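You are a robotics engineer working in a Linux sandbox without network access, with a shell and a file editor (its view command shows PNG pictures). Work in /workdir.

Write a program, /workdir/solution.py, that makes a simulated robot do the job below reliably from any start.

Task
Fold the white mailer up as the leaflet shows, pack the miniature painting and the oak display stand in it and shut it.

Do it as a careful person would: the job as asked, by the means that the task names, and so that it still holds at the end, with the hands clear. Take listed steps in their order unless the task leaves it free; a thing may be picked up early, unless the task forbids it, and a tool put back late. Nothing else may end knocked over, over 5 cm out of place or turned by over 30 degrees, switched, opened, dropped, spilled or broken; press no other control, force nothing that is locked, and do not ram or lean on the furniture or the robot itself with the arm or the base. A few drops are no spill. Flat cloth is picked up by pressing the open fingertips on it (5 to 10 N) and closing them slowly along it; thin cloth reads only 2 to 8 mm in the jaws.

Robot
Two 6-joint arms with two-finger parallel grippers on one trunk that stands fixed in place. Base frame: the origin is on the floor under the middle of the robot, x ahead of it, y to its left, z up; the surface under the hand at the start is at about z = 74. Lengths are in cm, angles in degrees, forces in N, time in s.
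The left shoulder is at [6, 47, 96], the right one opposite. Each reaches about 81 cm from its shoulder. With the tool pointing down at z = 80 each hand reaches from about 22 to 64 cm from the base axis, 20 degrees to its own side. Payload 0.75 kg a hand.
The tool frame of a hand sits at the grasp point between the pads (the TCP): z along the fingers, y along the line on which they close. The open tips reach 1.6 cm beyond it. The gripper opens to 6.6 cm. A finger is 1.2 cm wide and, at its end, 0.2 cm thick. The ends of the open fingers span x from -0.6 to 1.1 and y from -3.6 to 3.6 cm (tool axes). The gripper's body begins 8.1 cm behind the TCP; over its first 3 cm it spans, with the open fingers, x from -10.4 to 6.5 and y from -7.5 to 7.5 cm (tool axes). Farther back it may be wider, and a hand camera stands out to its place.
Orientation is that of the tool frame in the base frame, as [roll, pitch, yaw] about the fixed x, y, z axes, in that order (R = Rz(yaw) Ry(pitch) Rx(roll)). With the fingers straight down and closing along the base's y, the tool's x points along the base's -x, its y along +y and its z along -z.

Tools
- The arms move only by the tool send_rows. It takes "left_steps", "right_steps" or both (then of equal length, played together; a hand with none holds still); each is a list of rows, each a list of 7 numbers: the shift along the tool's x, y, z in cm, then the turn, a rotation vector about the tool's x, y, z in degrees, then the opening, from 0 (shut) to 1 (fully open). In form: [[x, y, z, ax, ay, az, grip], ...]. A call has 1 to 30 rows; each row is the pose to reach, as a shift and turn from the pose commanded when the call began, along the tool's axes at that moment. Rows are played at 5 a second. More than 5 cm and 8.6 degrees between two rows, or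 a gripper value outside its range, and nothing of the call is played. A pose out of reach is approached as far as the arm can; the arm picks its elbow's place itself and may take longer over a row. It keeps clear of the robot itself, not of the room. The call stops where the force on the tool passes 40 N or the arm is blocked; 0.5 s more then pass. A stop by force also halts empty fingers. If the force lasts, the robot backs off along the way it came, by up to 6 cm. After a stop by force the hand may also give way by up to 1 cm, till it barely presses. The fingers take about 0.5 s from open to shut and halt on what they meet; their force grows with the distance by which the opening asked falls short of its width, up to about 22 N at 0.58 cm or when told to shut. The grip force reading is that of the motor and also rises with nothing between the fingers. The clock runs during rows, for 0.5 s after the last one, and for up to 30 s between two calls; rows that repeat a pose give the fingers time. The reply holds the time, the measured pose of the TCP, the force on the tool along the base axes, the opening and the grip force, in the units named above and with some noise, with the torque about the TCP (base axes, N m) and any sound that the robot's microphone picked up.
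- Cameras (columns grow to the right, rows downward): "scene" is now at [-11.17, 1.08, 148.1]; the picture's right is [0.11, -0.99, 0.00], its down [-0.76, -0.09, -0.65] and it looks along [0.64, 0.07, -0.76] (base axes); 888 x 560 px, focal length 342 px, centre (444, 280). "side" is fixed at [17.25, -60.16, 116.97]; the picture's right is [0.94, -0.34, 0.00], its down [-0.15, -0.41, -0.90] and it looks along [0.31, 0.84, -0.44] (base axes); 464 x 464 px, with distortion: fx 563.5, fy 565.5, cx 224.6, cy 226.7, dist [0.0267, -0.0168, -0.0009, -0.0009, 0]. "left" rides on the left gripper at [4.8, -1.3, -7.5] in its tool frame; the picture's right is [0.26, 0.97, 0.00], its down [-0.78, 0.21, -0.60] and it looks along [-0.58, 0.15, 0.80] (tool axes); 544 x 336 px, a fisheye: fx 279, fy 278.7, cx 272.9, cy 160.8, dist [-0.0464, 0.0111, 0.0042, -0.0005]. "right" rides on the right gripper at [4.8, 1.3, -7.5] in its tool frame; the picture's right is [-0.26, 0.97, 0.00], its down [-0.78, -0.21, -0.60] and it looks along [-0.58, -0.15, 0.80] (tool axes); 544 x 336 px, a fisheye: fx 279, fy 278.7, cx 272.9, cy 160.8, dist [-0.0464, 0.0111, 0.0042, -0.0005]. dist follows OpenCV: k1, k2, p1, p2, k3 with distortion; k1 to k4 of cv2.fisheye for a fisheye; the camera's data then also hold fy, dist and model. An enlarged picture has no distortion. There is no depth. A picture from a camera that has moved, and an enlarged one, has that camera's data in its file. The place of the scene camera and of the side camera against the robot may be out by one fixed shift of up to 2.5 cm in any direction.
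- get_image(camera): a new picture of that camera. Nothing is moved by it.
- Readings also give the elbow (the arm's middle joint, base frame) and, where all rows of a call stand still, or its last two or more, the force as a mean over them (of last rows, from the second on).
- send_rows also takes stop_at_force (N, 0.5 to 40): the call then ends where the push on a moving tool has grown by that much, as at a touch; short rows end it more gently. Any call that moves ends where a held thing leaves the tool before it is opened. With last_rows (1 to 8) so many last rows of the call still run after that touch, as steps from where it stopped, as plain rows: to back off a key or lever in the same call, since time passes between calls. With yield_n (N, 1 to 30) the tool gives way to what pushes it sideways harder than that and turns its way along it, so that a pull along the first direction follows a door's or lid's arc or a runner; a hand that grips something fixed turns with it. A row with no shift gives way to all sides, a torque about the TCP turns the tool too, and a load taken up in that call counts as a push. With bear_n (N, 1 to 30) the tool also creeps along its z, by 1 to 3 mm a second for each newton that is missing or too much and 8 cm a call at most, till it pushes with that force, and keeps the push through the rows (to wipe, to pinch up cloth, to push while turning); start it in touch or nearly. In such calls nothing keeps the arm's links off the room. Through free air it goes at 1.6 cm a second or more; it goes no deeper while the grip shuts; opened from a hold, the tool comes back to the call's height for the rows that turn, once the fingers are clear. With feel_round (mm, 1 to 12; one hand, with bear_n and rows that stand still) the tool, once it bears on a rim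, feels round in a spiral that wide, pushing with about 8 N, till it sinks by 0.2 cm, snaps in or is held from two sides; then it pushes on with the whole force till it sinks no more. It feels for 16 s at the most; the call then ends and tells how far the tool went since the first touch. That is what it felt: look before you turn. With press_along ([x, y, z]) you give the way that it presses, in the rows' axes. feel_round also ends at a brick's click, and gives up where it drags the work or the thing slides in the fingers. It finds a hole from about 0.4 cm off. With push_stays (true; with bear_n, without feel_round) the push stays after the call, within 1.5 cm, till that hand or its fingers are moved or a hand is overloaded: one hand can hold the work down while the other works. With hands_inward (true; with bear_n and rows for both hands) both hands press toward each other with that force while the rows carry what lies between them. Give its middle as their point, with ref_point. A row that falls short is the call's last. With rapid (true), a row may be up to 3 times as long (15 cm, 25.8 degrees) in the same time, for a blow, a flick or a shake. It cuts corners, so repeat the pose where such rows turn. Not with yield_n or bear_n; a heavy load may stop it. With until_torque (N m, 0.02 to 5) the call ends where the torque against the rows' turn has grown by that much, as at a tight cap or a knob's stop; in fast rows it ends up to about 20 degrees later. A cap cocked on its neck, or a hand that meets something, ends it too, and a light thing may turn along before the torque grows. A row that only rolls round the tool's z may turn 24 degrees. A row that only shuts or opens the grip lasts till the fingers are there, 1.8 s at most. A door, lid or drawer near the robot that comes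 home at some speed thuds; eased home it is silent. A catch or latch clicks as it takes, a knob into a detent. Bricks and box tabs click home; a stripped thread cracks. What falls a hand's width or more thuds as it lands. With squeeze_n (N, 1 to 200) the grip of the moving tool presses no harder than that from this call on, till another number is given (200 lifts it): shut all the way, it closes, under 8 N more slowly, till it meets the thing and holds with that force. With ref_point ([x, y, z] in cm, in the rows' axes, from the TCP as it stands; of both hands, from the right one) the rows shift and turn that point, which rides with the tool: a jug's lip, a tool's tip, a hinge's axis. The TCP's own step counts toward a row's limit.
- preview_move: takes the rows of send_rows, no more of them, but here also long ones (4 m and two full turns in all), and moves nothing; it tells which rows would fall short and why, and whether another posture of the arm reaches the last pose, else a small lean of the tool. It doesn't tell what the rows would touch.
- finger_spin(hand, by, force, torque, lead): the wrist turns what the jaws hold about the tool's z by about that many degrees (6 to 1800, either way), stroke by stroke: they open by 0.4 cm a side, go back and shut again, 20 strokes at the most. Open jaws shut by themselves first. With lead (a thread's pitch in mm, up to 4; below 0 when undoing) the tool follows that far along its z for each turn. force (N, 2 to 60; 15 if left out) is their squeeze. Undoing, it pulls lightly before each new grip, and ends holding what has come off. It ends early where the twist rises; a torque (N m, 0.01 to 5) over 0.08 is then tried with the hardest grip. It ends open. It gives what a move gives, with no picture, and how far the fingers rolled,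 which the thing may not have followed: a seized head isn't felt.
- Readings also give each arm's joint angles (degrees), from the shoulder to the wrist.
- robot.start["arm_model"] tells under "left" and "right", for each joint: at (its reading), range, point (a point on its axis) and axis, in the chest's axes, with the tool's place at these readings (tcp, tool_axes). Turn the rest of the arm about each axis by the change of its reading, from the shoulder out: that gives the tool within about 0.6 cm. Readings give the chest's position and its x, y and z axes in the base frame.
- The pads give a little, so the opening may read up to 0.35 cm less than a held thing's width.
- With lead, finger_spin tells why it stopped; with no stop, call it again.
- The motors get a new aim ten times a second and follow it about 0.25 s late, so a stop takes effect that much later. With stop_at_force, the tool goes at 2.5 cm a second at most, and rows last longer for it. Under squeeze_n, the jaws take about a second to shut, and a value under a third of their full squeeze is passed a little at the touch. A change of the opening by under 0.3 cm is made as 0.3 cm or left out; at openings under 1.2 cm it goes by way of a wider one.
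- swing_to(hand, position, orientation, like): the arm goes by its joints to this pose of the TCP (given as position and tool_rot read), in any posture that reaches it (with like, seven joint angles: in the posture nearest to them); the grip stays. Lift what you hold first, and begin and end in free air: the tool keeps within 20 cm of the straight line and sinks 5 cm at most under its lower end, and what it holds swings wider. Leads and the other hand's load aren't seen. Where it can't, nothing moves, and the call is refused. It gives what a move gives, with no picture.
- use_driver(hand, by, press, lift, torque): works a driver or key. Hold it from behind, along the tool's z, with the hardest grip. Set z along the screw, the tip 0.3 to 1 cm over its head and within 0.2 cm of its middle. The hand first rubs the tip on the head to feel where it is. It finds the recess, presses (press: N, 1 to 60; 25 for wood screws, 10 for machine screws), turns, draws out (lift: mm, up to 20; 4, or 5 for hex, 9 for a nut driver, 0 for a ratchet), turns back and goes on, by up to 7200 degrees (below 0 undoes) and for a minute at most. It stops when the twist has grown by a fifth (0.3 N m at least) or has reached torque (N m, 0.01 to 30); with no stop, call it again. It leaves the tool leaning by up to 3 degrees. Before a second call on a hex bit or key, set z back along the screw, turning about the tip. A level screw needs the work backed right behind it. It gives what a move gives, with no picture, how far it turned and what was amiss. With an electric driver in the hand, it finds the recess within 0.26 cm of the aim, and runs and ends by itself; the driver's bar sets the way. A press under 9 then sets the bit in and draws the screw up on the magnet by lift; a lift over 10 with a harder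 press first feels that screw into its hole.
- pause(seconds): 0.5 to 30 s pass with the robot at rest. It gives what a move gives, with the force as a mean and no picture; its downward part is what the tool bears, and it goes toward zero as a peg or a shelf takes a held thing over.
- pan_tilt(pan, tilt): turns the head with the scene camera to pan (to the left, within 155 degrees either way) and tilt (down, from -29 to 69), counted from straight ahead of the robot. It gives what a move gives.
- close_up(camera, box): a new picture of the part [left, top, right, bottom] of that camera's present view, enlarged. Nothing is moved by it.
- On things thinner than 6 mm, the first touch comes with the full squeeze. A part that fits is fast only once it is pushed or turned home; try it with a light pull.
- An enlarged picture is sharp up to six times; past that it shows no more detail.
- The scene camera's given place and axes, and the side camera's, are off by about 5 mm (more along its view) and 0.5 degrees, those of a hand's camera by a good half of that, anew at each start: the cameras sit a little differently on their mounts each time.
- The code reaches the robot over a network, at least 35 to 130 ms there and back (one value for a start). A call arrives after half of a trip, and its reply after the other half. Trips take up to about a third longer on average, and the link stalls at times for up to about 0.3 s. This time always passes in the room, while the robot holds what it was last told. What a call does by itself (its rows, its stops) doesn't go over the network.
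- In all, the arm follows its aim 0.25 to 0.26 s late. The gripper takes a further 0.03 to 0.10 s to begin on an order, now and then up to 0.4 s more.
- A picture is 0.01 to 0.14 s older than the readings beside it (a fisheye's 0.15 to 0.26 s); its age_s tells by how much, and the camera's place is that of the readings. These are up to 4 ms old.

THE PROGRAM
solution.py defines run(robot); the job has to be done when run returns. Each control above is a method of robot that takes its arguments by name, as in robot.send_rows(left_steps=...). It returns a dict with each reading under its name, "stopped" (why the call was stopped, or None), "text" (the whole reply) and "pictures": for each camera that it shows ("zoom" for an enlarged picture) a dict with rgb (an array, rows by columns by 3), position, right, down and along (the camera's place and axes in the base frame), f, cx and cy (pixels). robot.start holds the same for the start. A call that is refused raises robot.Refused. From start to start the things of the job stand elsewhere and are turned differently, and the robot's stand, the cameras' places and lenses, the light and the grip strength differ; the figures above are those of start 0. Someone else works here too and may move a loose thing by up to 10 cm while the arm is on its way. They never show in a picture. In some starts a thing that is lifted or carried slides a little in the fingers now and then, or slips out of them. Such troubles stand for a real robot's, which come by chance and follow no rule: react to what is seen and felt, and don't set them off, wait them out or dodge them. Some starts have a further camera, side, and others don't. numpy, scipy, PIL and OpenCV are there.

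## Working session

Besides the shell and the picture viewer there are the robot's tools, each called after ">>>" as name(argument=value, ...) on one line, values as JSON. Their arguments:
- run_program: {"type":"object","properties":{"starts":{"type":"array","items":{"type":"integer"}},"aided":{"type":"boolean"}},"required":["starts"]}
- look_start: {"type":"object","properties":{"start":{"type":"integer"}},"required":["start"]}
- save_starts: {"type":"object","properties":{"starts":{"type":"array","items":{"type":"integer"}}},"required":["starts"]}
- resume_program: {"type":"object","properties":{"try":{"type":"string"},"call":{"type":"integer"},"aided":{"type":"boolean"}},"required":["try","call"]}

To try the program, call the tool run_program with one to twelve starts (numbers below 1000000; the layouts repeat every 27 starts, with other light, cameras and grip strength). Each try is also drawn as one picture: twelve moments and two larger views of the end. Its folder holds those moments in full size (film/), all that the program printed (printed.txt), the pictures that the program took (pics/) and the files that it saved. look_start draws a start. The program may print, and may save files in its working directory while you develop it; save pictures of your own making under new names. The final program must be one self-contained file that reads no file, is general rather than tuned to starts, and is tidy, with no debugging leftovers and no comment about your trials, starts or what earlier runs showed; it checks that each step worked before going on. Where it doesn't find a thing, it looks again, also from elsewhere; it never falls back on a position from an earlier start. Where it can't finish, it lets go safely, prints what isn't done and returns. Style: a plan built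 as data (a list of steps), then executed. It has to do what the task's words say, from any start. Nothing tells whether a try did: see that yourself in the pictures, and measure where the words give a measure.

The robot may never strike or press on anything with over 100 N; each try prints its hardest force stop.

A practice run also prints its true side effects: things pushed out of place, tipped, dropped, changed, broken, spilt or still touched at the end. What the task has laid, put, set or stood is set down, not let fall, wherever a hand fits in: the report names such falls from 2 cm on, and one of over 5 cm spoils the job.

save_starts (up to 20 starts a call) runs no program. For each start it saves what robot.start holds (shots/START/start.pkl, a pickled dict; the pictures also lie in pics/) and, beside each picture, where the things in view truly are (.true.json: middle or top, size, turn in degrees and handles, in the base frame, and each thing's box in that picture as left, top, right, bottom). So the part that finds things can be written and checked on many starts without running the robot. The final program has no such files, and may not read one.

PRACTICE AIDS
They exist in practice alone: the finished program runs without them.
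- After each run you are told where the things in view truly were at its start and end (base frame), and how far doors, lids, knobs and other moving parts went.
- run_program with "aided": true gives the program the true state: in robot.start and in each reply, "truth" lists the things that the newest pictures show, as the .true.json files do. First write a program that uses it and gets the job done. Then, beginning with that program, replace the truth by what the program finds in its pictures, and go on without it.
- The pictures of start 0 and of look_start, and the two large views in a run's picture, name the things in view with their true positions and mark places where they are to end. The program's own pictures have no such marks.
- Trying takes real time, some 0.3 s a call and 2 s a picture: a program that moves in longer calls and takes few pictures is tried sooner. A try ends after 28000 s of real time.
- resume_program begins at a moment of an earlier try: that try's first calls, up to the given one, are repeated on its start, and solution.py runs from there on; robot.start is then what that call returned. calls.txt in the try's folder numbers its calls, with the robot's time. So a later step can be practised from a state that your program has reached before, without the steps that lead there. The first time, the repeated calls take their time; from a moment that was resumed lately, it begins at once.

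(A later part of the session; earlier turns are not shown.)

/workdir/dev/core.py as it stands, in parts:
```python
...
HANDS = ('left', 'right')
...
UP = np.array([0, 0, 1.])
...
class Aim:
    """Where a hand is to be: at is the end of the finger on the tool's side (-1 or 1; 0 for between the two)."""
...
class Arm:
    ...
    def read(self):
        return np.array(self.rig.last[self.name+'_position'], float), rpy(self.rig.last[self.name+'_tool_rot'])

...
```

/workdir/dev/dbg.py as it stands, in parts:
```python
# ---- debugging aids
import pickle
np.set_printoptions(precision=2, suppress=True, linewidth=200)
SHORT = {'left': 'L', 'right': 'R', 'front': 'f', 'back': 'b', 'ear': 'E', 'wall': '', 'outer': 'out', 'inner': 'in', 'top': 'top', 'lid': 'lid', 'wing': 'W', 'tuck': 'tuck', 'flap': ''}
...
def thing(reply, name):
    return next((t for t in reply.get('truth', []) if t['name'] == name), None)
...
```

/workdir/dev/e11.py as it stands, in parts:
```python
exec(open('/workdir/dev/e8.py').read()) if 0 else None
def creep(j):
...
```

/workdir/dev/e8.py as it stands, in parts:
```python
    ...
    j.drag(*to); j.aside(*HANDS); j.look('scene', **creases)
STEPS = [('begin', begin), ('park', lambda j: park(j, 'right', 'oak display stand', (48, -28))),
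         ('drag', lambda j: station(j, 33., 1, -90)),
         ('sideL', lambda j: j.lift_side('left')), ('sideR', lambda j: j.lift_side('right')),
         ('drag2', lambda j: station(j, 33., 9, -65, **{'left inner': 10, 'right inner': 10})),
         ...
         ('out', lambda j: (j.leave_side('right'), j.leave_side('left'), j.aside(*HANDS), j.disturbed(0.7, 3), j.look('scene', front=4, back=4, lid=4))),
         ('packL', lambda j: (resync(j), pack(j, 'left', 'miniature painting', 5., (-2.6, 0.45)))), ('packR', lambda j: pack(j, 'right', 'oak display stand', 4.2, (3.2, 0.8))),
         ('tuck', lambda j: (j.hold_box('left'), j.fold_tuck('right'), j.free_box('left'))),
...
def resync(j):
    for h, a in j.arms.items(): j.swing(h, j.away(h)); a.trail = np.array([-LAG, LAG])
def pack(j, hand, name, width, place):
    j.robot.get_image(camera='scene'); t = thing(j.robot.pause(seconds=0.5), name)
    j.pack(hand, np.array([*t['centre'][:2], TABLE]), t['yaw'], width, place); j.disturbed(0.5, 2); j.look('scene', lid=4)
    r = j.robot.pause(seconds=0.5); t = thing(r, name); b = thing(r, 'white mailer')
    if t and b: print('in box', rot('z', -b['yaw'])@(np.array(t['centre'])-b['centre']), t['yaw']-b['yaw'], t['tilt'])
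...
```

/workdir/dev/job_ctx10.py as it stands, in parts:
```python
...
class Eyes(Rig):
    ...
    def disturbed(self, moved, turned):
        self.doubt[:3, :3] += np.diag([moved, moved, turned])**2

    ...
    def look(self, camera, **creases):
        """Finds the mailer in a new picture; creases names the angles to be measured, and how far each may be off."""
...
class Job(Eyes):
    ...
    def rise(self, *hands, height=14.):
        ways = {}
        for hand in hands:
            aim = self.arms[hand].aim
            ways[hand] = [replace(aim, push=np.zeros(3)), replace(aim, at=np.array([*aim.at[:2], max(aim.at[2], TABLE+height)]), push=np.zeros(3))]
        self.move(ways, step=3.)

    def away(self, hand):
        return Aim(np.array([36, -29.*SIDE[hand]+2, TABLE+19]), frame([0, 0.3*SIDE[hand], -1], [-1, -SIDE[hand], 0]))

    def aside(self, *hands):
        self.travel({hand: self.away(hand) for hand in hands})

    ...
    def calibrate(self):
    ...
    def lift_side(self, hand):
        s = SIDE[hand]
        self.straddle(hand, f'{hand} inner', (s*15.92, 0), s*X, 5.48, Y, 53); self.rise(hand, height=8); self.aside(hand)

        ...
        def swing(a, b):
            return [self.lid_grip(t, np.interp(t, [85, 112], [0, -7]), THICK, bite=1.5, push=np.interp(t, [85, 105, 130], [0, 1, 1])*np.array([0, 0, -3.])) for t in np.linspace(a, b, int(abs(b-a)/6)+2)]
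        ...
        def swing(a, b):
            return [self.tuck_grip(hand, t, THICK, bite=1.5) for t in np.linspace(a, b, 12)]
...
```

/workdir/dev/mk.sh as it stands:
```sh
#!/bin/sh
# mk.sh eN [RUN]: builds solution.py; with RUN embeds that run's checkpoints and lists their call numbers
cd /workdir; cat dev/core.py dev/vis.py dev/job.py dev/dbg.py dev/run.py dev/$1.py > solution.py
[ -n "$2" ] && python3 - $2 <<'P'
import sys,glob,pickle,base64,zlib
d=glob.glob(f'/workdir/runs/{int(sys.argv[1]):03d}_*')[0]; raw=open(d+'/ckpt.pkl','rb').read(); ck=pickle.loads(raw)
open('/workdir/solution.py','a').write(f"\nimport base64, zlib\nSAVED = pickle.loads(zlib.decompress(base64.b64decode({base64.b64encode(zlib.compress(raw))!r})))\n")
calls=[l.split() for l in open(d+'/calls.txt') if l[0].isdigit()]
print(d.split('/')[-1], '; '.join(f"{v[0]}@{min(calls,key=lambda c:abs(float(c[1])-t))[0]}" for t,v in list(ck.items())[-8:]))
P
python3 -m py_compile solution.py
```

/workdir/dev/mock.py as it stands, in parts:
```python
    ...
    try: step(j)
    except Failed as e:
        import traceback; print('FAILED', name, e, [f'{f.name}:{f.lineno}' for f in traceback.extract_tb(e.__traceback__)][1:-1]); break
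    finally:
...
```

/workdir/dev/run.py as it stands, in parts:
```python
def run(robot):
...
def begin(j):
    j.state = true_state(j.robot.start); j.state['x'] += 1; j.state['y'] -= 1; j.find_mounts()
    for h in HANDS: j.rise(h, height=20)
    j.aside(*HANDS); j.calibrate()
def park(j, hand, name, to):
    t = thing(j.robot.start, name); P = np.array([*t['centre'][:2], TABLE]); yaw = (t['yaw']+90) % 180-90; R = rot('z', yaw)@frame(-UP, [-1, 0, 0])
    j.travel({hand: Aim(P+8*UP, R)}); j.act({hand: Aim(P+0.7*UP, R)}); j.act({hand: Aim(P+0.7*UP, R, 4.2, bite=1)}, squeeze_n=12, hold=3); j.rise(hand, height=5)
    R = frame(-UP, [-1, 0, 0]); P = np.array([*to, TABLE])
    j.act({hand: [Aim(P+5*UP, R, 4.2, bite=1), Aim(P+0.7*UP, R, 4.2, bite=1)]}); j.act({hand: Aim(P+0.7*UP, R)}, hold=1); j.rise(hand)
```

View /workdir/tmp/a.png

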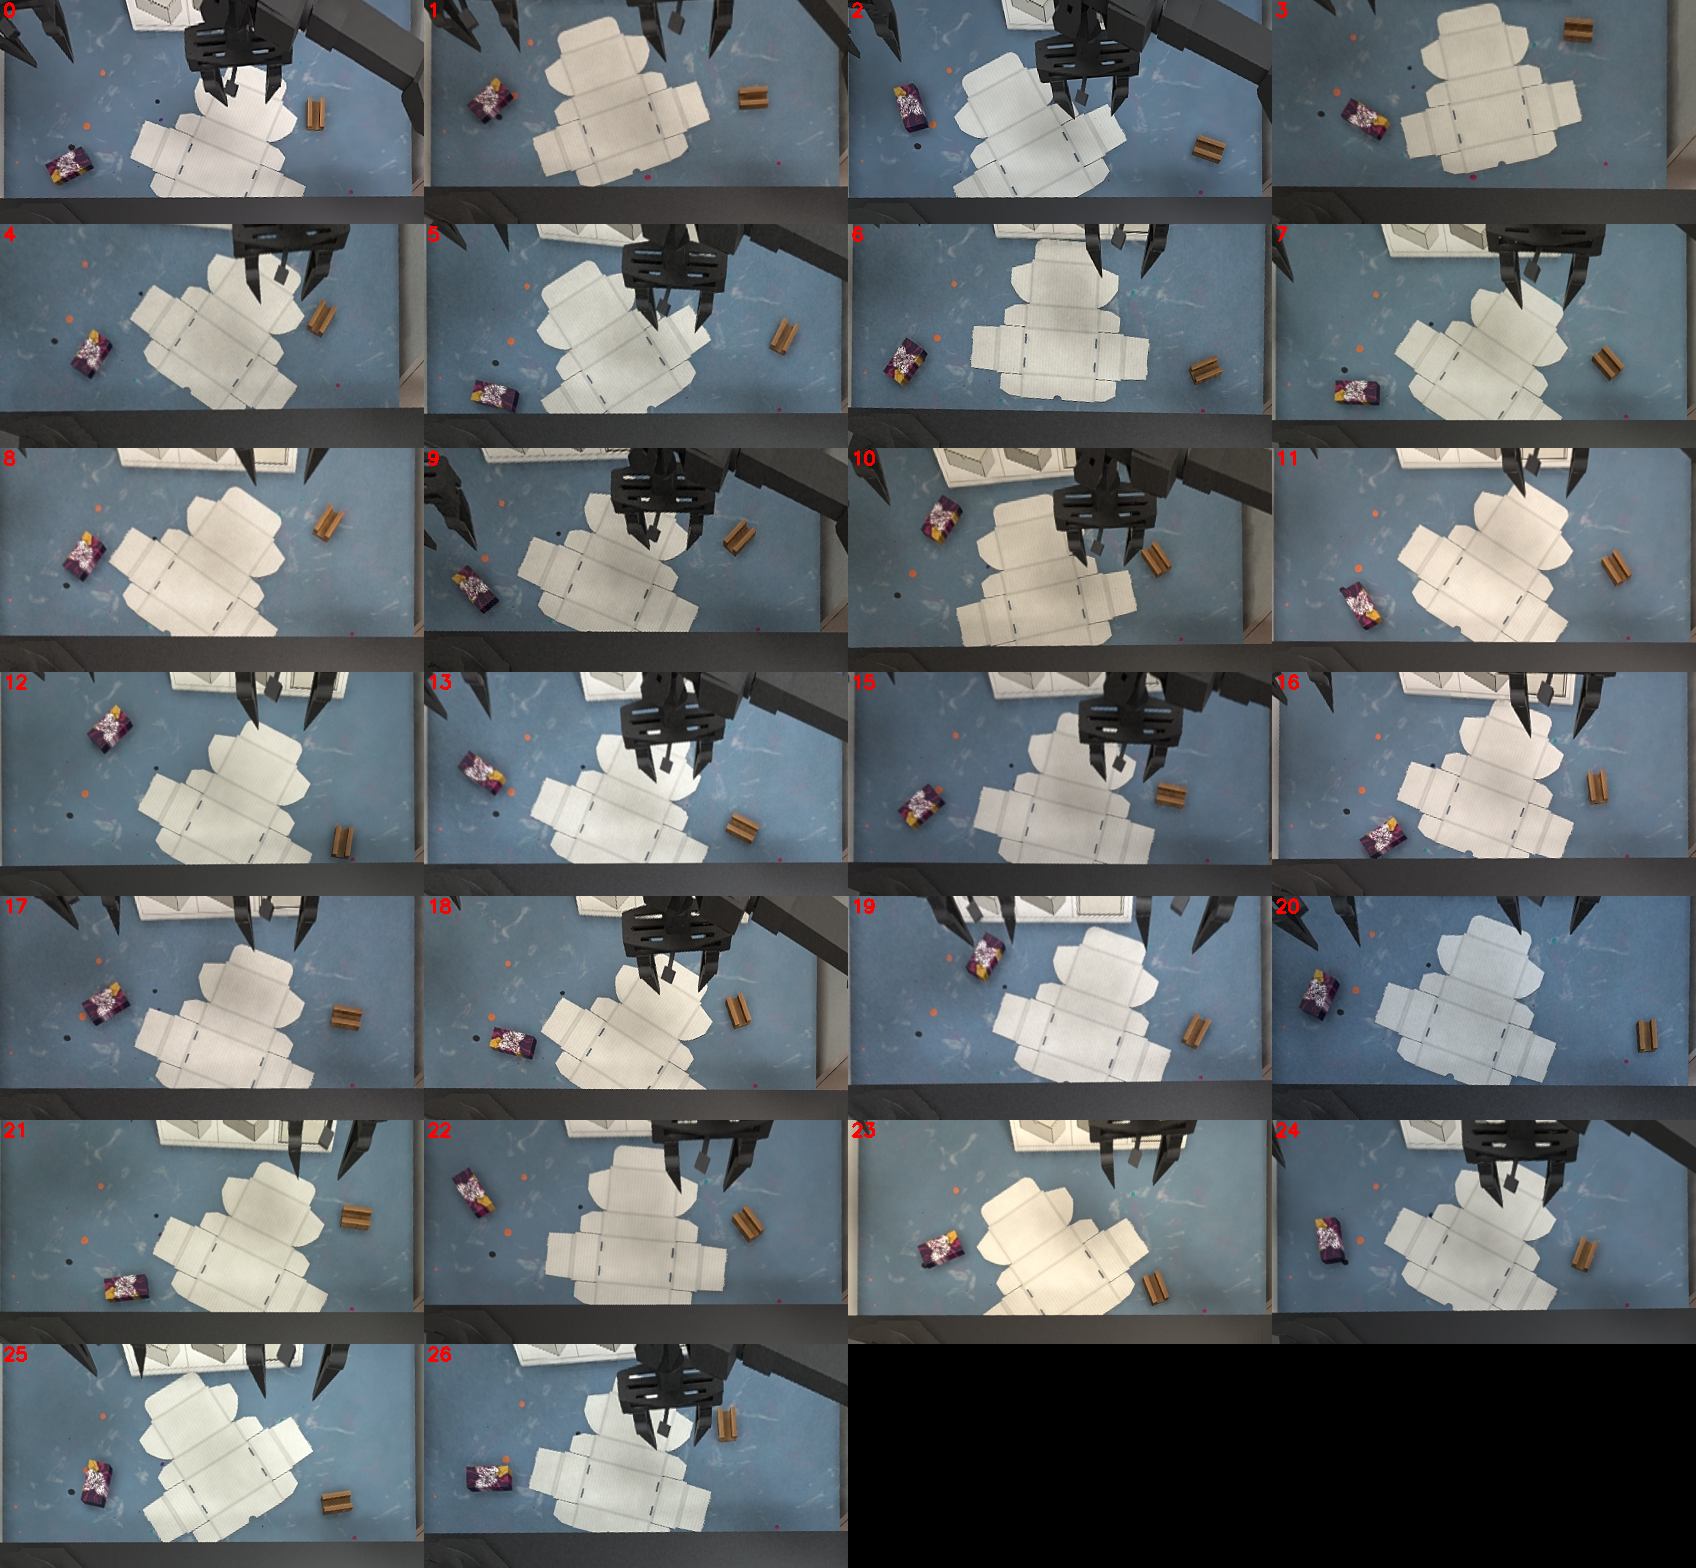

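```bash
cd /workdir; python3 - <<'E'
s=open('dev/run.py').read()
s=s.replace("""    for h in HANDS: j.rise(h, height=20)
    j.aside(*HANDS); j.calibrate()""","""    for h in HANDS[::1]: j.swing(h, j.away(h))
    j.calibrate()""")
s=s.replace("""    t = thing(j.robot.start, name); P =""","""    t = thing(j.robot.start, name)
    if hand == 'left' and t['centre'][1] > 43: return
    P =""")
s=s.replace("Aim(P+0.7*UP, R, 4.2, bite=1)}, squeeze_n","Aim(P+0.7*UP, R, 3, bite=1)}, squeeze_n").replace("R, 4.2, bite=1","R, 3, bite=1")
s=s.replace("    except Failed as e:\n        print('FAILED', e)","    except Failed as e:\n        say('FAILED', name, e); print('FAILED', e)")
open('dev/run.py','w').write(s)
s=open('dev/dbg.py').read()
s=s.replace("import pickle\n","""import pickle, builtins
say = builtins.print
def print(*a, **k):
    with open('log.txt', 'a') as f: say(*a, **k, file=f)
""",1)
open('dev/dbg.py','w').write(s)
s=open('dev/e8.py').read()
s=s.replace("""('park', lambda j: park(j, 'right', 'oak display stand', (48, -28))),""","""('park', lambda j: (park(j, 'right', 'oak display stand', (48, -28)), park(j, 'left', 'miniature painting', (42, 47)), j.aside(*HANDS), j.disturbed(2, 4), j.look('scene'))),""")
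s=s.replace("(resync(j), pack(j, 'left', 'miniature painting', 5., (-2.6, 0.45)))","pack(j, 'left', 'miniature painting', 5., (-2.6, 0.55))")
s=s.replace("j.lift_side('left')), ('sideR', lambda j: j.lift_side('right'))","(j.lift_side('left'), j.disturbed(0.5, 2), j.look('scene', **{'left inner': 10}))), ('sideR', lambda j: (j.lift_side('right'), j.disturbed(0.5, 2), j.look('scene', **{'right inner': 10})))")
open('dev/e8.py','w').write(s)
E
sh dev/mk.sh e8; for s in 0 1 5 6; do python3 dev/mock.py $s shut | cut -c1-200; cat log.txt; rm -f log.txt; done
```

```text
in box [-34.24 -13.01   0.8 ] 230.0 0
in box [16.9  22.38  0.7 ] 292.0 0
shut t=886: 
in box [-28.33  16.63   0.8 ] 24.0 0
in box [33.39 -3.78  0.7 ] 165.0 0
shut t=909: 
in box [-30.15  11.59   0.8 ] 133.0 0
in box [ 36.51 -14.65   0.7 ] 211.0 0
shut t=894: 
in box [-37.27  -5.46   0.8 ] 240.0 0
in box [36.16 -2.11  0.7 ] 26.0 0
shut t=894: 
```

>>> run_program(starts=[0,1,5,6], aided=true)

```text
start 0: the program ran to its end; ended at 58 s after 43 calls; force stops 0; side effects: none; picture: runs/059_start0/film.png
truly, at the start (base frame, cm): white mailer middle [28.0, 10.6, 74.1], turned -113.0 degrees; miniature painting middle [29.4, 47.2, 74.9], turned 117.0 degrees; white mailer inside top [28.4, 10.4, 74.3], turned -113.0 degrees; oak display stand middle [42.0, -13.7, 74.8], turned 179.0 degrees; white mailer right back ear middle [31.4, -3.3, 74.1], turned to 0.0 degrees (shut 90.0, open 0.0); white mailer right outer wall middle [23.3, -0.7, 74.1], turned to -0.0 degrees (shut 90.0, open 0.0); white mailer back wall middle [36.0, 7.3, 74.1], turned to -0.0 degrees (shut 90.0, open 0.0); white mailer right wall top middle [22.0, -3.8, 74.1], turned to 0.0 degrees (shut 90.0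, open 0.0); white mailer left inner wall middle [35.3, 27.9, 74.1], turned to 0.0 degrees (shut 90.0, open 0.0); white mailer right inner wall middle [20.7, -6.7, 74.1], turned to 0.0 degrees (shut 90.0, open 0.0); white mailer right front ear middle [15.8, 3.3, 74.1], turned to -0.0 degrees (shut 90.0, open 0.0); white mailer right lid wing middle [39.8, -5.6, 74.1], turned to 0.0 degrees (shut 90.0, open 0.0); white mailer left wall top middle [34.1, 25.0, 74.1], turned to 0.0 degrees (shut 90.0, open 0.0); white mailer front wall middle [20.1, 13.9, 74.1], turned to 0.0 degrees (shut 90.0, open 0.0); white mailer lid middle [43.8, 4.0, 74.1], turned to -0.0 degrees (shut 90.0, open 0.0); white mailer left outer wall middle [32.8, 21.9, 74.1], turned to -0.0 degrees (shut 90.0, open 0.0)
truly, at the end (base frame, cm): white mailer middle [28.0, 10.6, 74.1], turned -113.0 degrees; miniature painting middle [29.4, 47.2, 74.9], turned 117.0 degrees; white mailer inside top [28.4, 10.4, 74.3], turned -113.0 degrees; oak display stand middle [48.0, -27.5, 74.8], turned -179.0 degrees; white mailer left outer wall middle [32.8, 21.9, 74.1], turned to -0.0 degrees (shut 90.0, open 0.0); white mailer right outer wall middle [23.3, -0.7, 74.1], turned to -0.0 degrees (shut 90.0, open 0.0); white mailer left wall top middle [34.1, 25.0, 74.1], turned to 0.0 degrees (shut 90.0, open 0.0); white mailer right wall top middle [22.0, -3.8, 74.1], turned to 0.0 degrees (shut 90.0, open 0.0); white mailer left inner wall middle [35.3, 27.9, 74.1], turned to 0.0 degrees (shut 90.0, open 0.0); white mailer right inner wall middle [20.7, -6.7, 74.1], turned to 0.0 degrees (shut 90.0, open 0.0); white mailer left front ear middle [24.7, 24.5, 74.1], turned to -0.0 degrees (shut 90.0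, open 0.0); white mailer right front ear middle [15.8, 3.3, 74.1], turned to -0.0 degrees (shut 90.0, open 0.0); white mailer right back ear middle [31.4, -3.3, 74.1], turned to 0.0 degrees (shut 90.0, open 0.0); white mailer left back ear middle [40.3, 17.9, 74.1], turned to 0.0 degrees (shut 90.0, open 0.0); white mailer front wall middle [20.1, 13.9, 74.1], turned to 0.0 degrees (shut 90.0, open 0.0); white mailer back wall middle [36.0, 7.3, 74.1], turned to -0.0 degrees (shut 90.0, open 0.0)
truly, parts that move: white mailer right back ear turns from 90 (shut) to 0 (open) degrees: 0 at the start, 0 to 0 on the way, 0 at the end; white mailer right outer wall turns from 90 (shut) to 0 (open) degrees: -0 at the start, -0 to -0 on the way, -0 at the end; white mailer back wall turns from 90 (shut) to 0 (open) degrees: -0 at the start, -0 to -0 on the way, -0 at the end; white mailer right wall top turns from 90 (shut) to 0 (open) degrees: 0 at the start, 0 to 0 on the way, 0 at the end; white mailer left inner wall turns from 90 (shut) to 0 (open) degrees: 0 at the start, 0 to 0 on the way, 0 at the end; white mailer right inner wall turns from 90 (shut) to 0 (open) degrees: 0 at the start, 0 to 0 on the way, 0 at the end; white mailer right front ear turns from 90 (shut) to 0 (open) degrees: -0 at the start, -0 to -0 on the way, -0 at the end; white mailer right lid wing turns from 90 (shut) to 0 (open) degrees: 0 at the start, 0 to 0 on the way, 0 at the end
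FAILED drag out of reach

start 1: the program ran to its end; ended at 260 s after 143 calls; force stops 1, the hardest at 40 N; side effects: mailer is still touched; picture: runs/059_start1/film.png
truly, at the start (base frame, cm): white mailer middle [36.4, 16.6, 74.1], turned -71.0 degrees; miniature painting middle [42.9, 48.8, 74.9], turned -47.0 degrees; white mailer inside top [36.8, 16.8, 74.3], turned -71.0 degrees; oak display stand middle [43.7, -16.2, 74.8], turned 94.0 degrees; white mailer left wall top middle [31.3, 31.4, 74.1], turned to 0.0 degrees (shut 90.0, open 0.0); white mailer left outer wall middle [32.4, 28.3, 74.1], turned to -0.0 degrees (shut 90.0, open 0.0); white mailer left inner wall middle [30.2, 34.4, 74.1], turned to 0.0 degrees (shut 90.0, open 0.0); white mailer left back ear middle [40.6, 30.3, 74.1], turned to 0.0 degrees (shut 90.0, open 0.0); white mailer left front ear middle [24.6, 24.7, 74.1], turned to -0.0 degrees (shut 90.0, open 0.0); white mailer left lid wing middle [49.2, 32.1, 74.1], turned to 0.0 degrees (shut 90.0, open 0.0); white mailer back wall middle [44.5, 19.5, 74.1], turned to -0.0 degrees (shut 90.0, open 0.0); white mailer right front ear middle [32.2, 3.0, 74.1], turned to -0.0 degrees (shut 90.0, open 0.0); white mailer lid middle [52.5, 22.3, 74.1], turned to -0.0 degrees (shut 90.0, open 0.0); white mailer front wall middle [28.3, 13.8, 74.1], turned to 0.0 degrees (shut 90.0, open 0.0); white mailer right outer wall middle [40.5, 5.0, 74.1], turned to -0.0 degrees (shut 90.0, open 0.0); white mailer right wall top middle [41.5, 1.9, 74.1], turned to 0.0 degrees (shut 90.0, open 0.0)
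truly, at the end (base frame, cm): white mailer middle [33.6, 8.2, 74.1], turned -66.0 degrees; miniature painting middle [42.9, 48.8, 74.9], turned -47.0 degrees; white mailer inside top [33.9, 8.3, 74.3], turned -66.0 degrees; oak display stand middle [48.3, -27.8, 74.8], turned -179.0 degrees; white mailer left lid wing middle [45.0, 24.6, 74.7], turned to 14.2 degrees (shut 90.0, open 0.0); white mailer front wall middle [27.9, 5.6, 77.0], turned to 78.1 degrees (shut 90.0, open 0.0); white mailer left back ear middle [36.6, 22.1, 74.2], turned to 0.1 degrees (shut 90.0, open 0.0); white mailer right front ear middle [32.6, -4.9, 76.9], turned to 0.0 degrees (shut 90.0, open 0.0); white mailer right outer wall middle [38.6, -3.0, 74.2], turned to 0.1 degrees (shut 90.0, open 0.0); white mailer back wall middle [41.4, 11.7, 74.1], turned to -0.0 degrees (shut 90.0, open 0.0); white mailer lid middle [49.1, 15.2, 74.2], turned to 0.0 degrees (shut 90.0, open 0.0); white mailer right wall top middle [40.0, -6.0, 74.2], turned to 0.1 degrees (shut 90.0, open 0.0); white mailer left front ear middle [23.2, 16.1, 76.9], turned to -0.0 degrees (shut 90.0, open 0.0); white mailer right back ear middle [46.0, 1.2, 74.2], turned to 0.3 degrees (shut 90.0, open 0.0); white mailer left outer wall middle [28.5, 19.4, 74.2], turned to 0.2 degrees (shut 90.0, open 0.0); white mailer left wall top middle [27.2, 22.4, 74.2], turned to 0.1 degrees (shut 90.0, open 0.0)
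truly, parts that move: white mailer left wall top turns from 90 (shut) to 0 (open) degrees: 0 at the start, -0.3 to 0.4 on the way, 0.1 at the end; white mailer left outer wall turns from 90 (shut) to 0 (open) degrees: -0 at the start, -0.3 to 0.6 on the way, 0.2 at the end; white mailer left inner wall turns from 90 (shut) to 0 (open) degrees: 0 at the start, 0 to 51.8 on the way, 21.4 at the end; white mailer left back ear turns from 90 (shut) to 0 (open) degrees: 0 at the start, 0 to 0.1 on the way, 0.1 at the end; white mailer left front ear turns from 90 (shut) to 0 (open) degrees: -0 at the start, -0 to -0 on the way, -0 at the end; white mailer left lid wing turns from 90 (shut) to 0 (open) degrees: 0 at the start, 0 to 39.4 on the way, 14.2 at the end; white mailer back wall turns from 90 (shut) to 0 (open) degrees: -0 at the start, -0 to 2.6 on the way, -0 at the end; white mailer right front ear turns from 90 (shut) to 0 (open) degrees: -0 at the start, -0 to 0.1 on the way, 0 at the end
FAILED fork stopped in row 3 (left hand): the force on the tool passed its limit at 40 N (the readings are from after the stop); the commanded pose is now the measured one

start 5: the program ran to its end; ended at 56 s after 42 calls; force stops 0; side effects: none; picture: runs/059_start5/film.png
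truly, at the start (base frame, cm): white mailer middle [32.6, 15.1, 74.1], turned -57.0 degrees; miniature painting middle [25.9, 46.7, 74.9], turned 76.0 degrees; white mailer inside top [32.9, 15.3, 74.3], turned -57.0 degrees; oak display stand middle [40.2, -23.5, 74.8], turned 154.0 degrees; white mailer right front ear middle [31.6, 0.8, 74.1], turned to -0.0 degrees (shut 90.0, open 0.0); white mailer front wall middle [25.4, 10.5, 74.1], turned to 0.0 degrees (shut 90.0, open 0.0); white mailer right outer wall middle [39.2, 4.7, 74.1], turned to -0.0 degrees (shut 90.0, open 0.0); white mailer right wall top middle [41.0, 1.9, 74.1], turned to 0.0 degrees (shut 90.0, open 0.0); white mailer right inner wall middle [42.7, -0.8, 74.1], turned to 0.0 degrees (shut 90.0, open 0.0); white mailer left lid wing middle [41.4, 33.0, 74.1], turned to 0.0 degrees (shut 90.0, open 0.0); white mailer left back ear middle [33.5, 29.3, 74.1], turned to 0.0 degrees (shut 90.0, open 0.0); white mailer right back ear middle [45.9, 10.0, 74.1], turned to 0.0 degrees (shut 90.0, open 0.0); white mailer lid middle [47.0, 24.2, 74.1], turned to -0.0 degrees (shut 90.0, open 0.0); white mailer left front ear middle [19.3, 20.2, 74.1], turned to -0.0 degrees (shut 90.0, open 0.0); white mailer back wall middle [39.9, 19.7, 74.1], turned to -0.0 degrees (shut 90.0, open 0.0); white mailer left outer wall middle [26.0, 25.4, 74.1], turned to -0.0 degrees (shut 90.0, open 0.0)
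truly, at the end (base frame, cm): white mailer middle [32.6, 15.1, 74.1], turned -57.0 degrees; miniature painting middle [25.9, 46.7, 74.9], turned 76.0 degrees; white mailer inside top [32.9, 15.3, 74.3], turned -57.0 degrees; oak display stand middle [47.6, -28.7, 74.8], turned -180.0 degrees; white mailer left outer wall middle [26.0, 25.4, 74.1], turned to -0.0 degrees (shut 90.0, open 0.0); white mailer right outer wall middle [39.2, 4.7, 74.1], turned to -0.0 degrees (shut 90.0, open 0.0); white mailer left wall top middle [24.2, 28.2, 74.1], turned to 0.0 degrees (shut 90.0, open 0.0); white mailer right wall top middle [41.0, 1.9, 74.1], turned to 0.0 degrees (shut 90.0, open 0.0); white mailer left inner wall middle [22.5, 30.9, 74.1], turned to 0.0 degrees (shut 90.0, open 0.0); white mailer right inner wall middle [42.7, -0.8, 74.1], turned to 0.0 degrees (shut 90.0, open 0.0); white mailer left front ear middle [19.3, 20.2, 74.1], turned to -0.0 degrees (shut 90.0, open 0.0); white mailer right back ear middle [45.9, 10.0, 74.1], turned to 0.0 degrees (shut 90.0, open 0.0); white mailer left back ear middle [33.5, 29.3, 74.1], turned to 0.0 degrees (shut 90.0, open 0.0); white mailer right front ear middle [31.6, 0.8, 74.1], turned to -0.0 degrees (shut 90.0, open 0.0); white mailer front wall middle [25.4, 10.5, 74.1], turned to 0.0 degrees (shut 90.0, open 0.0); white mailer back wall middle [39.9, 19.7, 74.1], turned to -0.0 degrees (shut 90.0, open 0.0)
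truly, parts that move: white mailer right front ear turns from 90 (shut) to 0 (open) degrees: -0 at the start, -0 to -0 on the way, -0 at the end; white mailer front wall turns from 90 (shut) to 0 (open) degrees: 0 at the start, 0 to 0 on the way, 0 at the end; white mailer right outer wall turns from 90 (shut) to 0 (open) degrees: -0 at the start, -0 to -0 on the way, -0 at the end; white mailer right wall top turns from 90 (shut) to 0 (open) degrees: 0 at the start, 0 to 0 on the way, 0 at the end; white mailer right inner wall turns from 90 (shut) to 0 (open) degrees: 0 at the start, 0 to 0 on the way, 0 at the end; white mailer left lid wing turns from 90 (shut) to 0 (open) degrees: 0 at the start, 0 to 0 on the way, 0 at the end; white mailer left back ear turns from 90 (shut) to 0 (open) degrees: 0 at the start, 0 to 0 on the way, 0 at the end; white mailer right back ear turns from 90 (shut) to 0 (open) degrees: 0 at the start, 0 to 0 on the way, 0 at the end
FAILED drag the right hand cannot reach [39.2  5.  75. ]

start 6: the program ran to its end; ended at 576 s after 237 calls; force stops 2, the hardest at 40 N; side effects: mailer is still touched; picture: runs/059_start6/film.png
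truly, at the start (base frame, cm): white mailer middle [36.6, 13.0, 74.1], turned -93.0 degrees; miniature painting middle [33.1, 50.5, 74.9], turned 147.0 degrees; white mailer inside top [37.0, 13.0, 74.3], turned -93.0 degrees; oak display stand middle [32.6, -23.0, 74.8], turned -67.0 degrees; white mailer right wall top middle [35.8, -2.5, 74.1], turned to 0.0 degrees (shut 90.0, open 0.0); white mailer right outer wall middle [35.9, 0.7, 74.1], turned to -0.0 degrees (shut 90.0, open 0.0); white mailer right inner wall middle [35.6, -5.8, 74.1], turned to 0.0 degrees (shut 90.0, open 0.0); white mailer right front ear middle [27.5, 2.0, 74.1], turned to -0.0 degrees (shut 90.0, open 0.0); white mailer right back ear middle [44.4, 1.1, 74.1], turned to 0.0 degrees (shut 90.0, open 0.0); white mailer left inner wall middle [37.6, 31.8, 74.1], turned to 0.0 degrees (shut 90.0, open 0.0); white mailer left wall top middle [37.4, 28.6, 74.1], turned to 0.0 degrees (shut 90.0, open 0.0); white mailer left outer wall middle [37.3, 25.3, 74.1], turned to -0.0 degrees (shut 90.0, open 0.0); white mailer front wall middle [28.0, 13.5, 74.1], turned to 0.0 degrees (shut 90.0, open 0.0); white mailer left back ear middle [45.7, 24.0, 74.1], turned to 0.0 degrees (shut 90.0, open 0.0); white mailer back wall middle [45.2, 12.6, 74.1], turned to -0.0 degrees (shut 90.0, open 0.0); white mailer right lid wing middle [53.2, 1.7, 74.1], turned to 0.0 degrees (shut 90.0, open 0.0)
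truly, at the end (base frame, cm): white mailer middle [34.6, 4.1, 74.1], turned -82.0 degrees; miniature painting middle [33.1, 50.5, 74.9], turned 147.0 degrees; white mailer inside top [35.0, 4.2, 74.3], turned -82.0 degrees; oak display stand middle [47.9, -28.4, 74.8], turned 0.0 degrees; white mailer right front ear middle [31.2, -5.6, 77.8], turned to 85.4 degrees (shut 90.0, open 0.0); white mailer front wall middle [27.8, 3.2, 76.8], turned to 64.3 degrees (shut 90.0, open 0.0); white mailer right back ear middle [40.1, -4.5, 77.6], turned to 83.3 degrees (shut 90.0, open 0.0); white mailer right outer wall middle [36.2, -8.0, 74.1], turned to 0.0 degrees (shut 90.0, open 0.0); white mailer back wall middle [41.2, 5.0, 76.9], turned to 70.6 degrees (shut 90.0, open 0.0); white mailer right wall top middle [36.7, -11.3, 74.2], turned to 0.1 degrees (shut 90.0, open 0.0); white mailer left front ear middle [26.3, 14.6, 76.7], turned to -1.3 degrees (shut 90.0, open 0.0); white mailer right inner wall middle [37.1, -14.3, 75.2], turned to 21.3 degrees (shut 90.0, open 0.0); white mailer left back ear middle [37.6, 13.9, 77.6], turned to 83.5 degrees (shut 90.0, open 0.0); white mailer lid middle [43.9, 5.4, 84.9], turned to 0.9 degrees (shut 90.0, open 0.0); white mailer left inner wall middle [32.2, 22.8, 74.2], turned to -0.0 degrees (shut 90.0, open 0.0); white mailer right lid wing middle [45.3, -4.9, 85.0], turned to 0.1 degrees (shut 90.0, open 0.0)
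truly, parts that move: white mailer right wall top turns from 90 (shut) to 0 (open) degrees: 0 at the start, -0.1 to 0.6 on the way, 0.1 at the end; white mailer right outer wall turns from 90 (shut) to 0 (open) degrees: -0 at the start, -0.1 to 0.7 on the way, 0 at the end; white mailer right inner wall turns from 90 (shut) to 0 (open) degrees: 0 at the start, 0 to 51.2 on the way, 21.3 at the end; white mailer right front ear turns from 90 (shut) to 0 (open) degrees: -0 at the start, -1.5 to 143.2 on the way, 85.4 at the end; white mailer right back ear turns from 90 (shut) to 0 (open) degrees: 0 at the start, -1 to 139.7 on the way, 83.3 at the end; white mailer left inner wall turns from 90 (shut) to 0 (open) degrees: 0 at the start, 0 to 0.3 on the way, -0 at the end; white mailer left wall top turns from 90 (shut) to 0 (open) degrees: 0 at the start, -0.3 to 0.3 on the way, 0.1 at the end; white mailer left outer wall turns from 90 (shut) to 0 (open) degrees: -0 at the start, -0 to 0.6 on the way, 0.3 at the end
FAILED earsL the left hand cannot reach [22.5 18.5 78. ]
```

```bash
cd /workdir
tail -5 runs/059_start0/log.txt; cut -c1-200 runs/059_start1/log.txt
```

```text
look scene [ 0.01 -0.   -0.01 -0.01 -0.01 -0.01] [  27.36   10.47 -112.75]  293/391
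   box 28.0,10.6,-113 
== drag
  ! ["right hand out of reach, approached as far as the arm can: row 4 (row 4: the arm would meet the robot's body; short by 0.4 cm and 0.0 degrees)"]
FAILED out of reach
== begin
look scene [ 0.6   0.35 -1.09  0.02 -0.86 -0.21] [ 37.23  16.26 -70.67]  396/410
look left [-0.32 -0.57  0.37  1.14  0.    1.13] [ 36.73  16.76 -70.66]  189/300
look left [-0.14  0.14 -0.08  0.89  0.34  0.11] [ 36.68  17.01 -70.92]  16/199
look left [-0.05 -0.   -0.02 -0.    0.    0.12] [ 36.69  17.03 -70.93]  9/210
look left [ 0.03  0.07 -0.08  0.21  0.08  0.11] [ 36.71  17.07 -70.99]  18/231
look right [ 0.39 -0.43  0.08 -1.32 -0.5   2.28] [ 36.54  16.95 -71.24]  167/331
look right [ 0.12  0.36 -0.37 -0.3   0.69 -0.32] [ 36.5   16.76 -71.19]  247/327
look right [ 0.1   0.3  -0.12  0.21 -0.01  0.91] [ 36.44  16.76 -71.32]  150/321
look right [-0.26  0.22 -0.2  -0.06  0.14  0.41] [ 36.39  16.65 -71.36]  220/256
   box 36.4,16.6,-71 
== park
look scene [-0.01 -0.   -0.01 -0.01 -0.01 -0.  ] [ 36.38  16.65 -71.36]  397/410
   box 36.4,16.6,-71 
== drag
look scene [-0.02 -0.    0.02 -0.06 -0.08 -0.02] [ 33.49   1.49 -88.91]  387/410
   box 33.7,1.2,-88 
== sideL
look left [ 0.03 -0.19 -0.02  0.17 -0.23 -1.03] [ 33.75   1.59 -88.13] left inner=0~1 97/173
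down l: [-15.63   0.12   0.63] miss0.4 gap 6.36 g3 F[-8. -7. 17.] box 33.7,1.2,-88 
close l: [-16.06   0.14   0.51] miss0.6 gap 5.28 g10 F[-13.  -9.  26.] box 33.7,1.3,-88 
roll l: [-15.84   0.06   1.  ] miss0.8 gap 5.25 g8 F[-17. -10.  27.] box 33.7,1.3,-88 Lin=52
back l: [-15.63   0.18   0.61] miss0.4 gap 6.27 g1 F[6. 6. 3.] box 33.7,1.2,-88 Lin=22
look scene [ 0.16  0.15 -0.   -0.01 -0.05  0.94] [ 33.54   1.44 -89.07] left inner=23~1 383/410
   box 33.7,1.2,-88 
== sideR
look right [-0.15  0.42  0.07  0.18  0.42  0.15] [ 33.7    1.05 -89.17] right inner=1~1 77/168
down r: [15.62 -0.05  0.25] miss0.1 gap 6.3 g0 F[ 5. -7.  9.] box 33.7,1.2,-88 
close r: [16.22 -0.05  0.11] miss0.7 gap 5.4 g9 F[11. -6. 26.] box 33.7,1.2,-88 
roll r: [16.01 -0.07  0.34] miss0.5 gap 5.37 g9 F[ 18. -11.  22.] box 33.8,1.3,-88 Rin=52
back r: [15.77  0.02  0.22] miss0.2 gap 6.27 g0 F[-10.  10.  -3.] box 33.8,1.4,-88 Rin=22
look scene [ 0.04 -0.53 -0.   -0.02 -0.05 -0.01] [ 33.67   1.57 -89.16] right inner=22~1 395/410
   box 33.8,1.4,-88 
== drag2
look scene [ 0.02  0.   -0.01  0.04 -0.    0.06] [ 33.46   8.4  -67.04] left inner=22~1 right inner=23~1 352/410
   box 33.5,8.4,-66 
== wing
look left [ 0.19 -0.32 -0.33  0.57 -0.53 -0.9 ] [ 33.69   8.47 -66.34] left wing=1~2 162/361
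down l: [-7.9  17.66  0.56] miss0.3 gap 5.7 g1 F[-8. -7. 12.] box 33.5,8.4,-66 
close l: [-8.32 17.68  0.41] miss0.5 gap 4.65 g4 F[-17. -10.  27.] box 33.5,8.4,-66 
roll l: [-8.19 17.6   0.69] miss0.5 gap 4.62 g8 F[-22. -12.  26.] box 33.6,8.3,-67 LlidW=39
back l: [-7.78 17.83  0.53] miss0.3 gap 5.7 g0 F[11.  8.  2.] box 33.8,8.2,-67 LlidW=14
   box 33.8,8.2,-67 
== front
look left [-0.39  0.69 -0.13  0.06  0.14 -0.22] [ 33.98   7.8  -66.07] front=0~1 111/190
down l: [ 4.23 -5.31  0.64] miss0.4 gap 6.6 g0 F[-2. -0. 11.] box 33.8,8.2,-67 
close l: [ 4.21 -6.37  0.51] miss1.1 gap 5.37 g9 F[10. -5. 23.] box 33.5,8.0,-67 
roll l: [ 4.2  -6.01  1.05] miss1.1 gap 5.31 g9 F[-13.  -8.  24.] box 33.6,8.1,-67 f=51
back l: [ 4.21 -5.47  0.59] miss0.4 gap 6.6 g0 F[ 7. -0. 16.] box 33.9,8.1,-68 f=22
close l: [ 4.2  -5.85  0.55] miss0.6 gap 5.1 g7 F[ 1. -3.  7.] box 33.6,8.1,-67 
roll l: [ 4.16 -5.65  0.97] miss0.8 gap 4.83 g8 F[-15.  -7.  16.] box 33.7,8.1,-67 f=74
back l: [ 4.16 -5.38  0.57] miss0.3 gap 6.57 g0 F[ 1.  1. 16.] box 33.9,8.2,-67 f=36
close l: [ 4.18 -5.93  0.52] miss0.7 gap 4.8 g0 F[-2. -2.  5.] box 33.4,8.0,-67 f=32
more l: [ 4.15 -5.79  0.49] miss0.6 gap 3.36 g3 F[-4. -2.  9.] box 33.5,8.1,-67 f=48
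more l: [ 4.15 -5.77  0.51] miss0.5 gap 1.98 g5 F[-1. -2.  9.] box 33.5,8.1,-67 f=63
more l: [ 4.14 -5.72  0.52] miss0.5 gap 0.75 g8 F[-12.  -2.   8.] box 33.6,8.1,-67 f=75
roll l: [ 4.52 -5.17  1.28] miss1.1 gap 1.23 g22 F[-20. -11.  23.] box 33.9,7.9,-65 tilt3 b=3 f=117
held l: [ 4.32 -5.14  0.8 ] miss0.6 gap 0.24 g19 F[ 4.  2. 13.] box 33.8,8.1,-66 f=132
back l: [ 4.17 -5.06  0.49] miss0.3 gap 2.55 g1 F[-6.  0.  7.] box 33.6,8.1,-66 f=78
look scene [ 0.25 -0.22 -0.02  0.05 -0.    0.62] [ 33.77   8.02 -66.67] front=78~0 left wing=14~1 352/410
   box 33.5,8.2,-66 
== fork
look left [ 0.01 -0.06  0.03 -0.04 -0.05 -0.04] [ 33.77   8.02 -66.66]  3/122
track l: [-13.86  14.72   0.72] miss0.2 gap 6.6 g0 F[-7. -6.  8.] box 33.5,8.2,-66 
track l: [-12.57  14.84   0.66] miss0.4 gap 6.57 g0 F[-18.  -9.  19.] box 33.5,8.2,-66 
  ! ['stopped in row 3 (left hand): the force on the tool passed its limit at 40 N (the readings are from after the stop); the commanded pose is now the measured one']
FAILED stopped in row 3 (left hand): the force on the tool passed its limit at 40 N (the readings are from after the stop); the commanded pose is now the measured one
```

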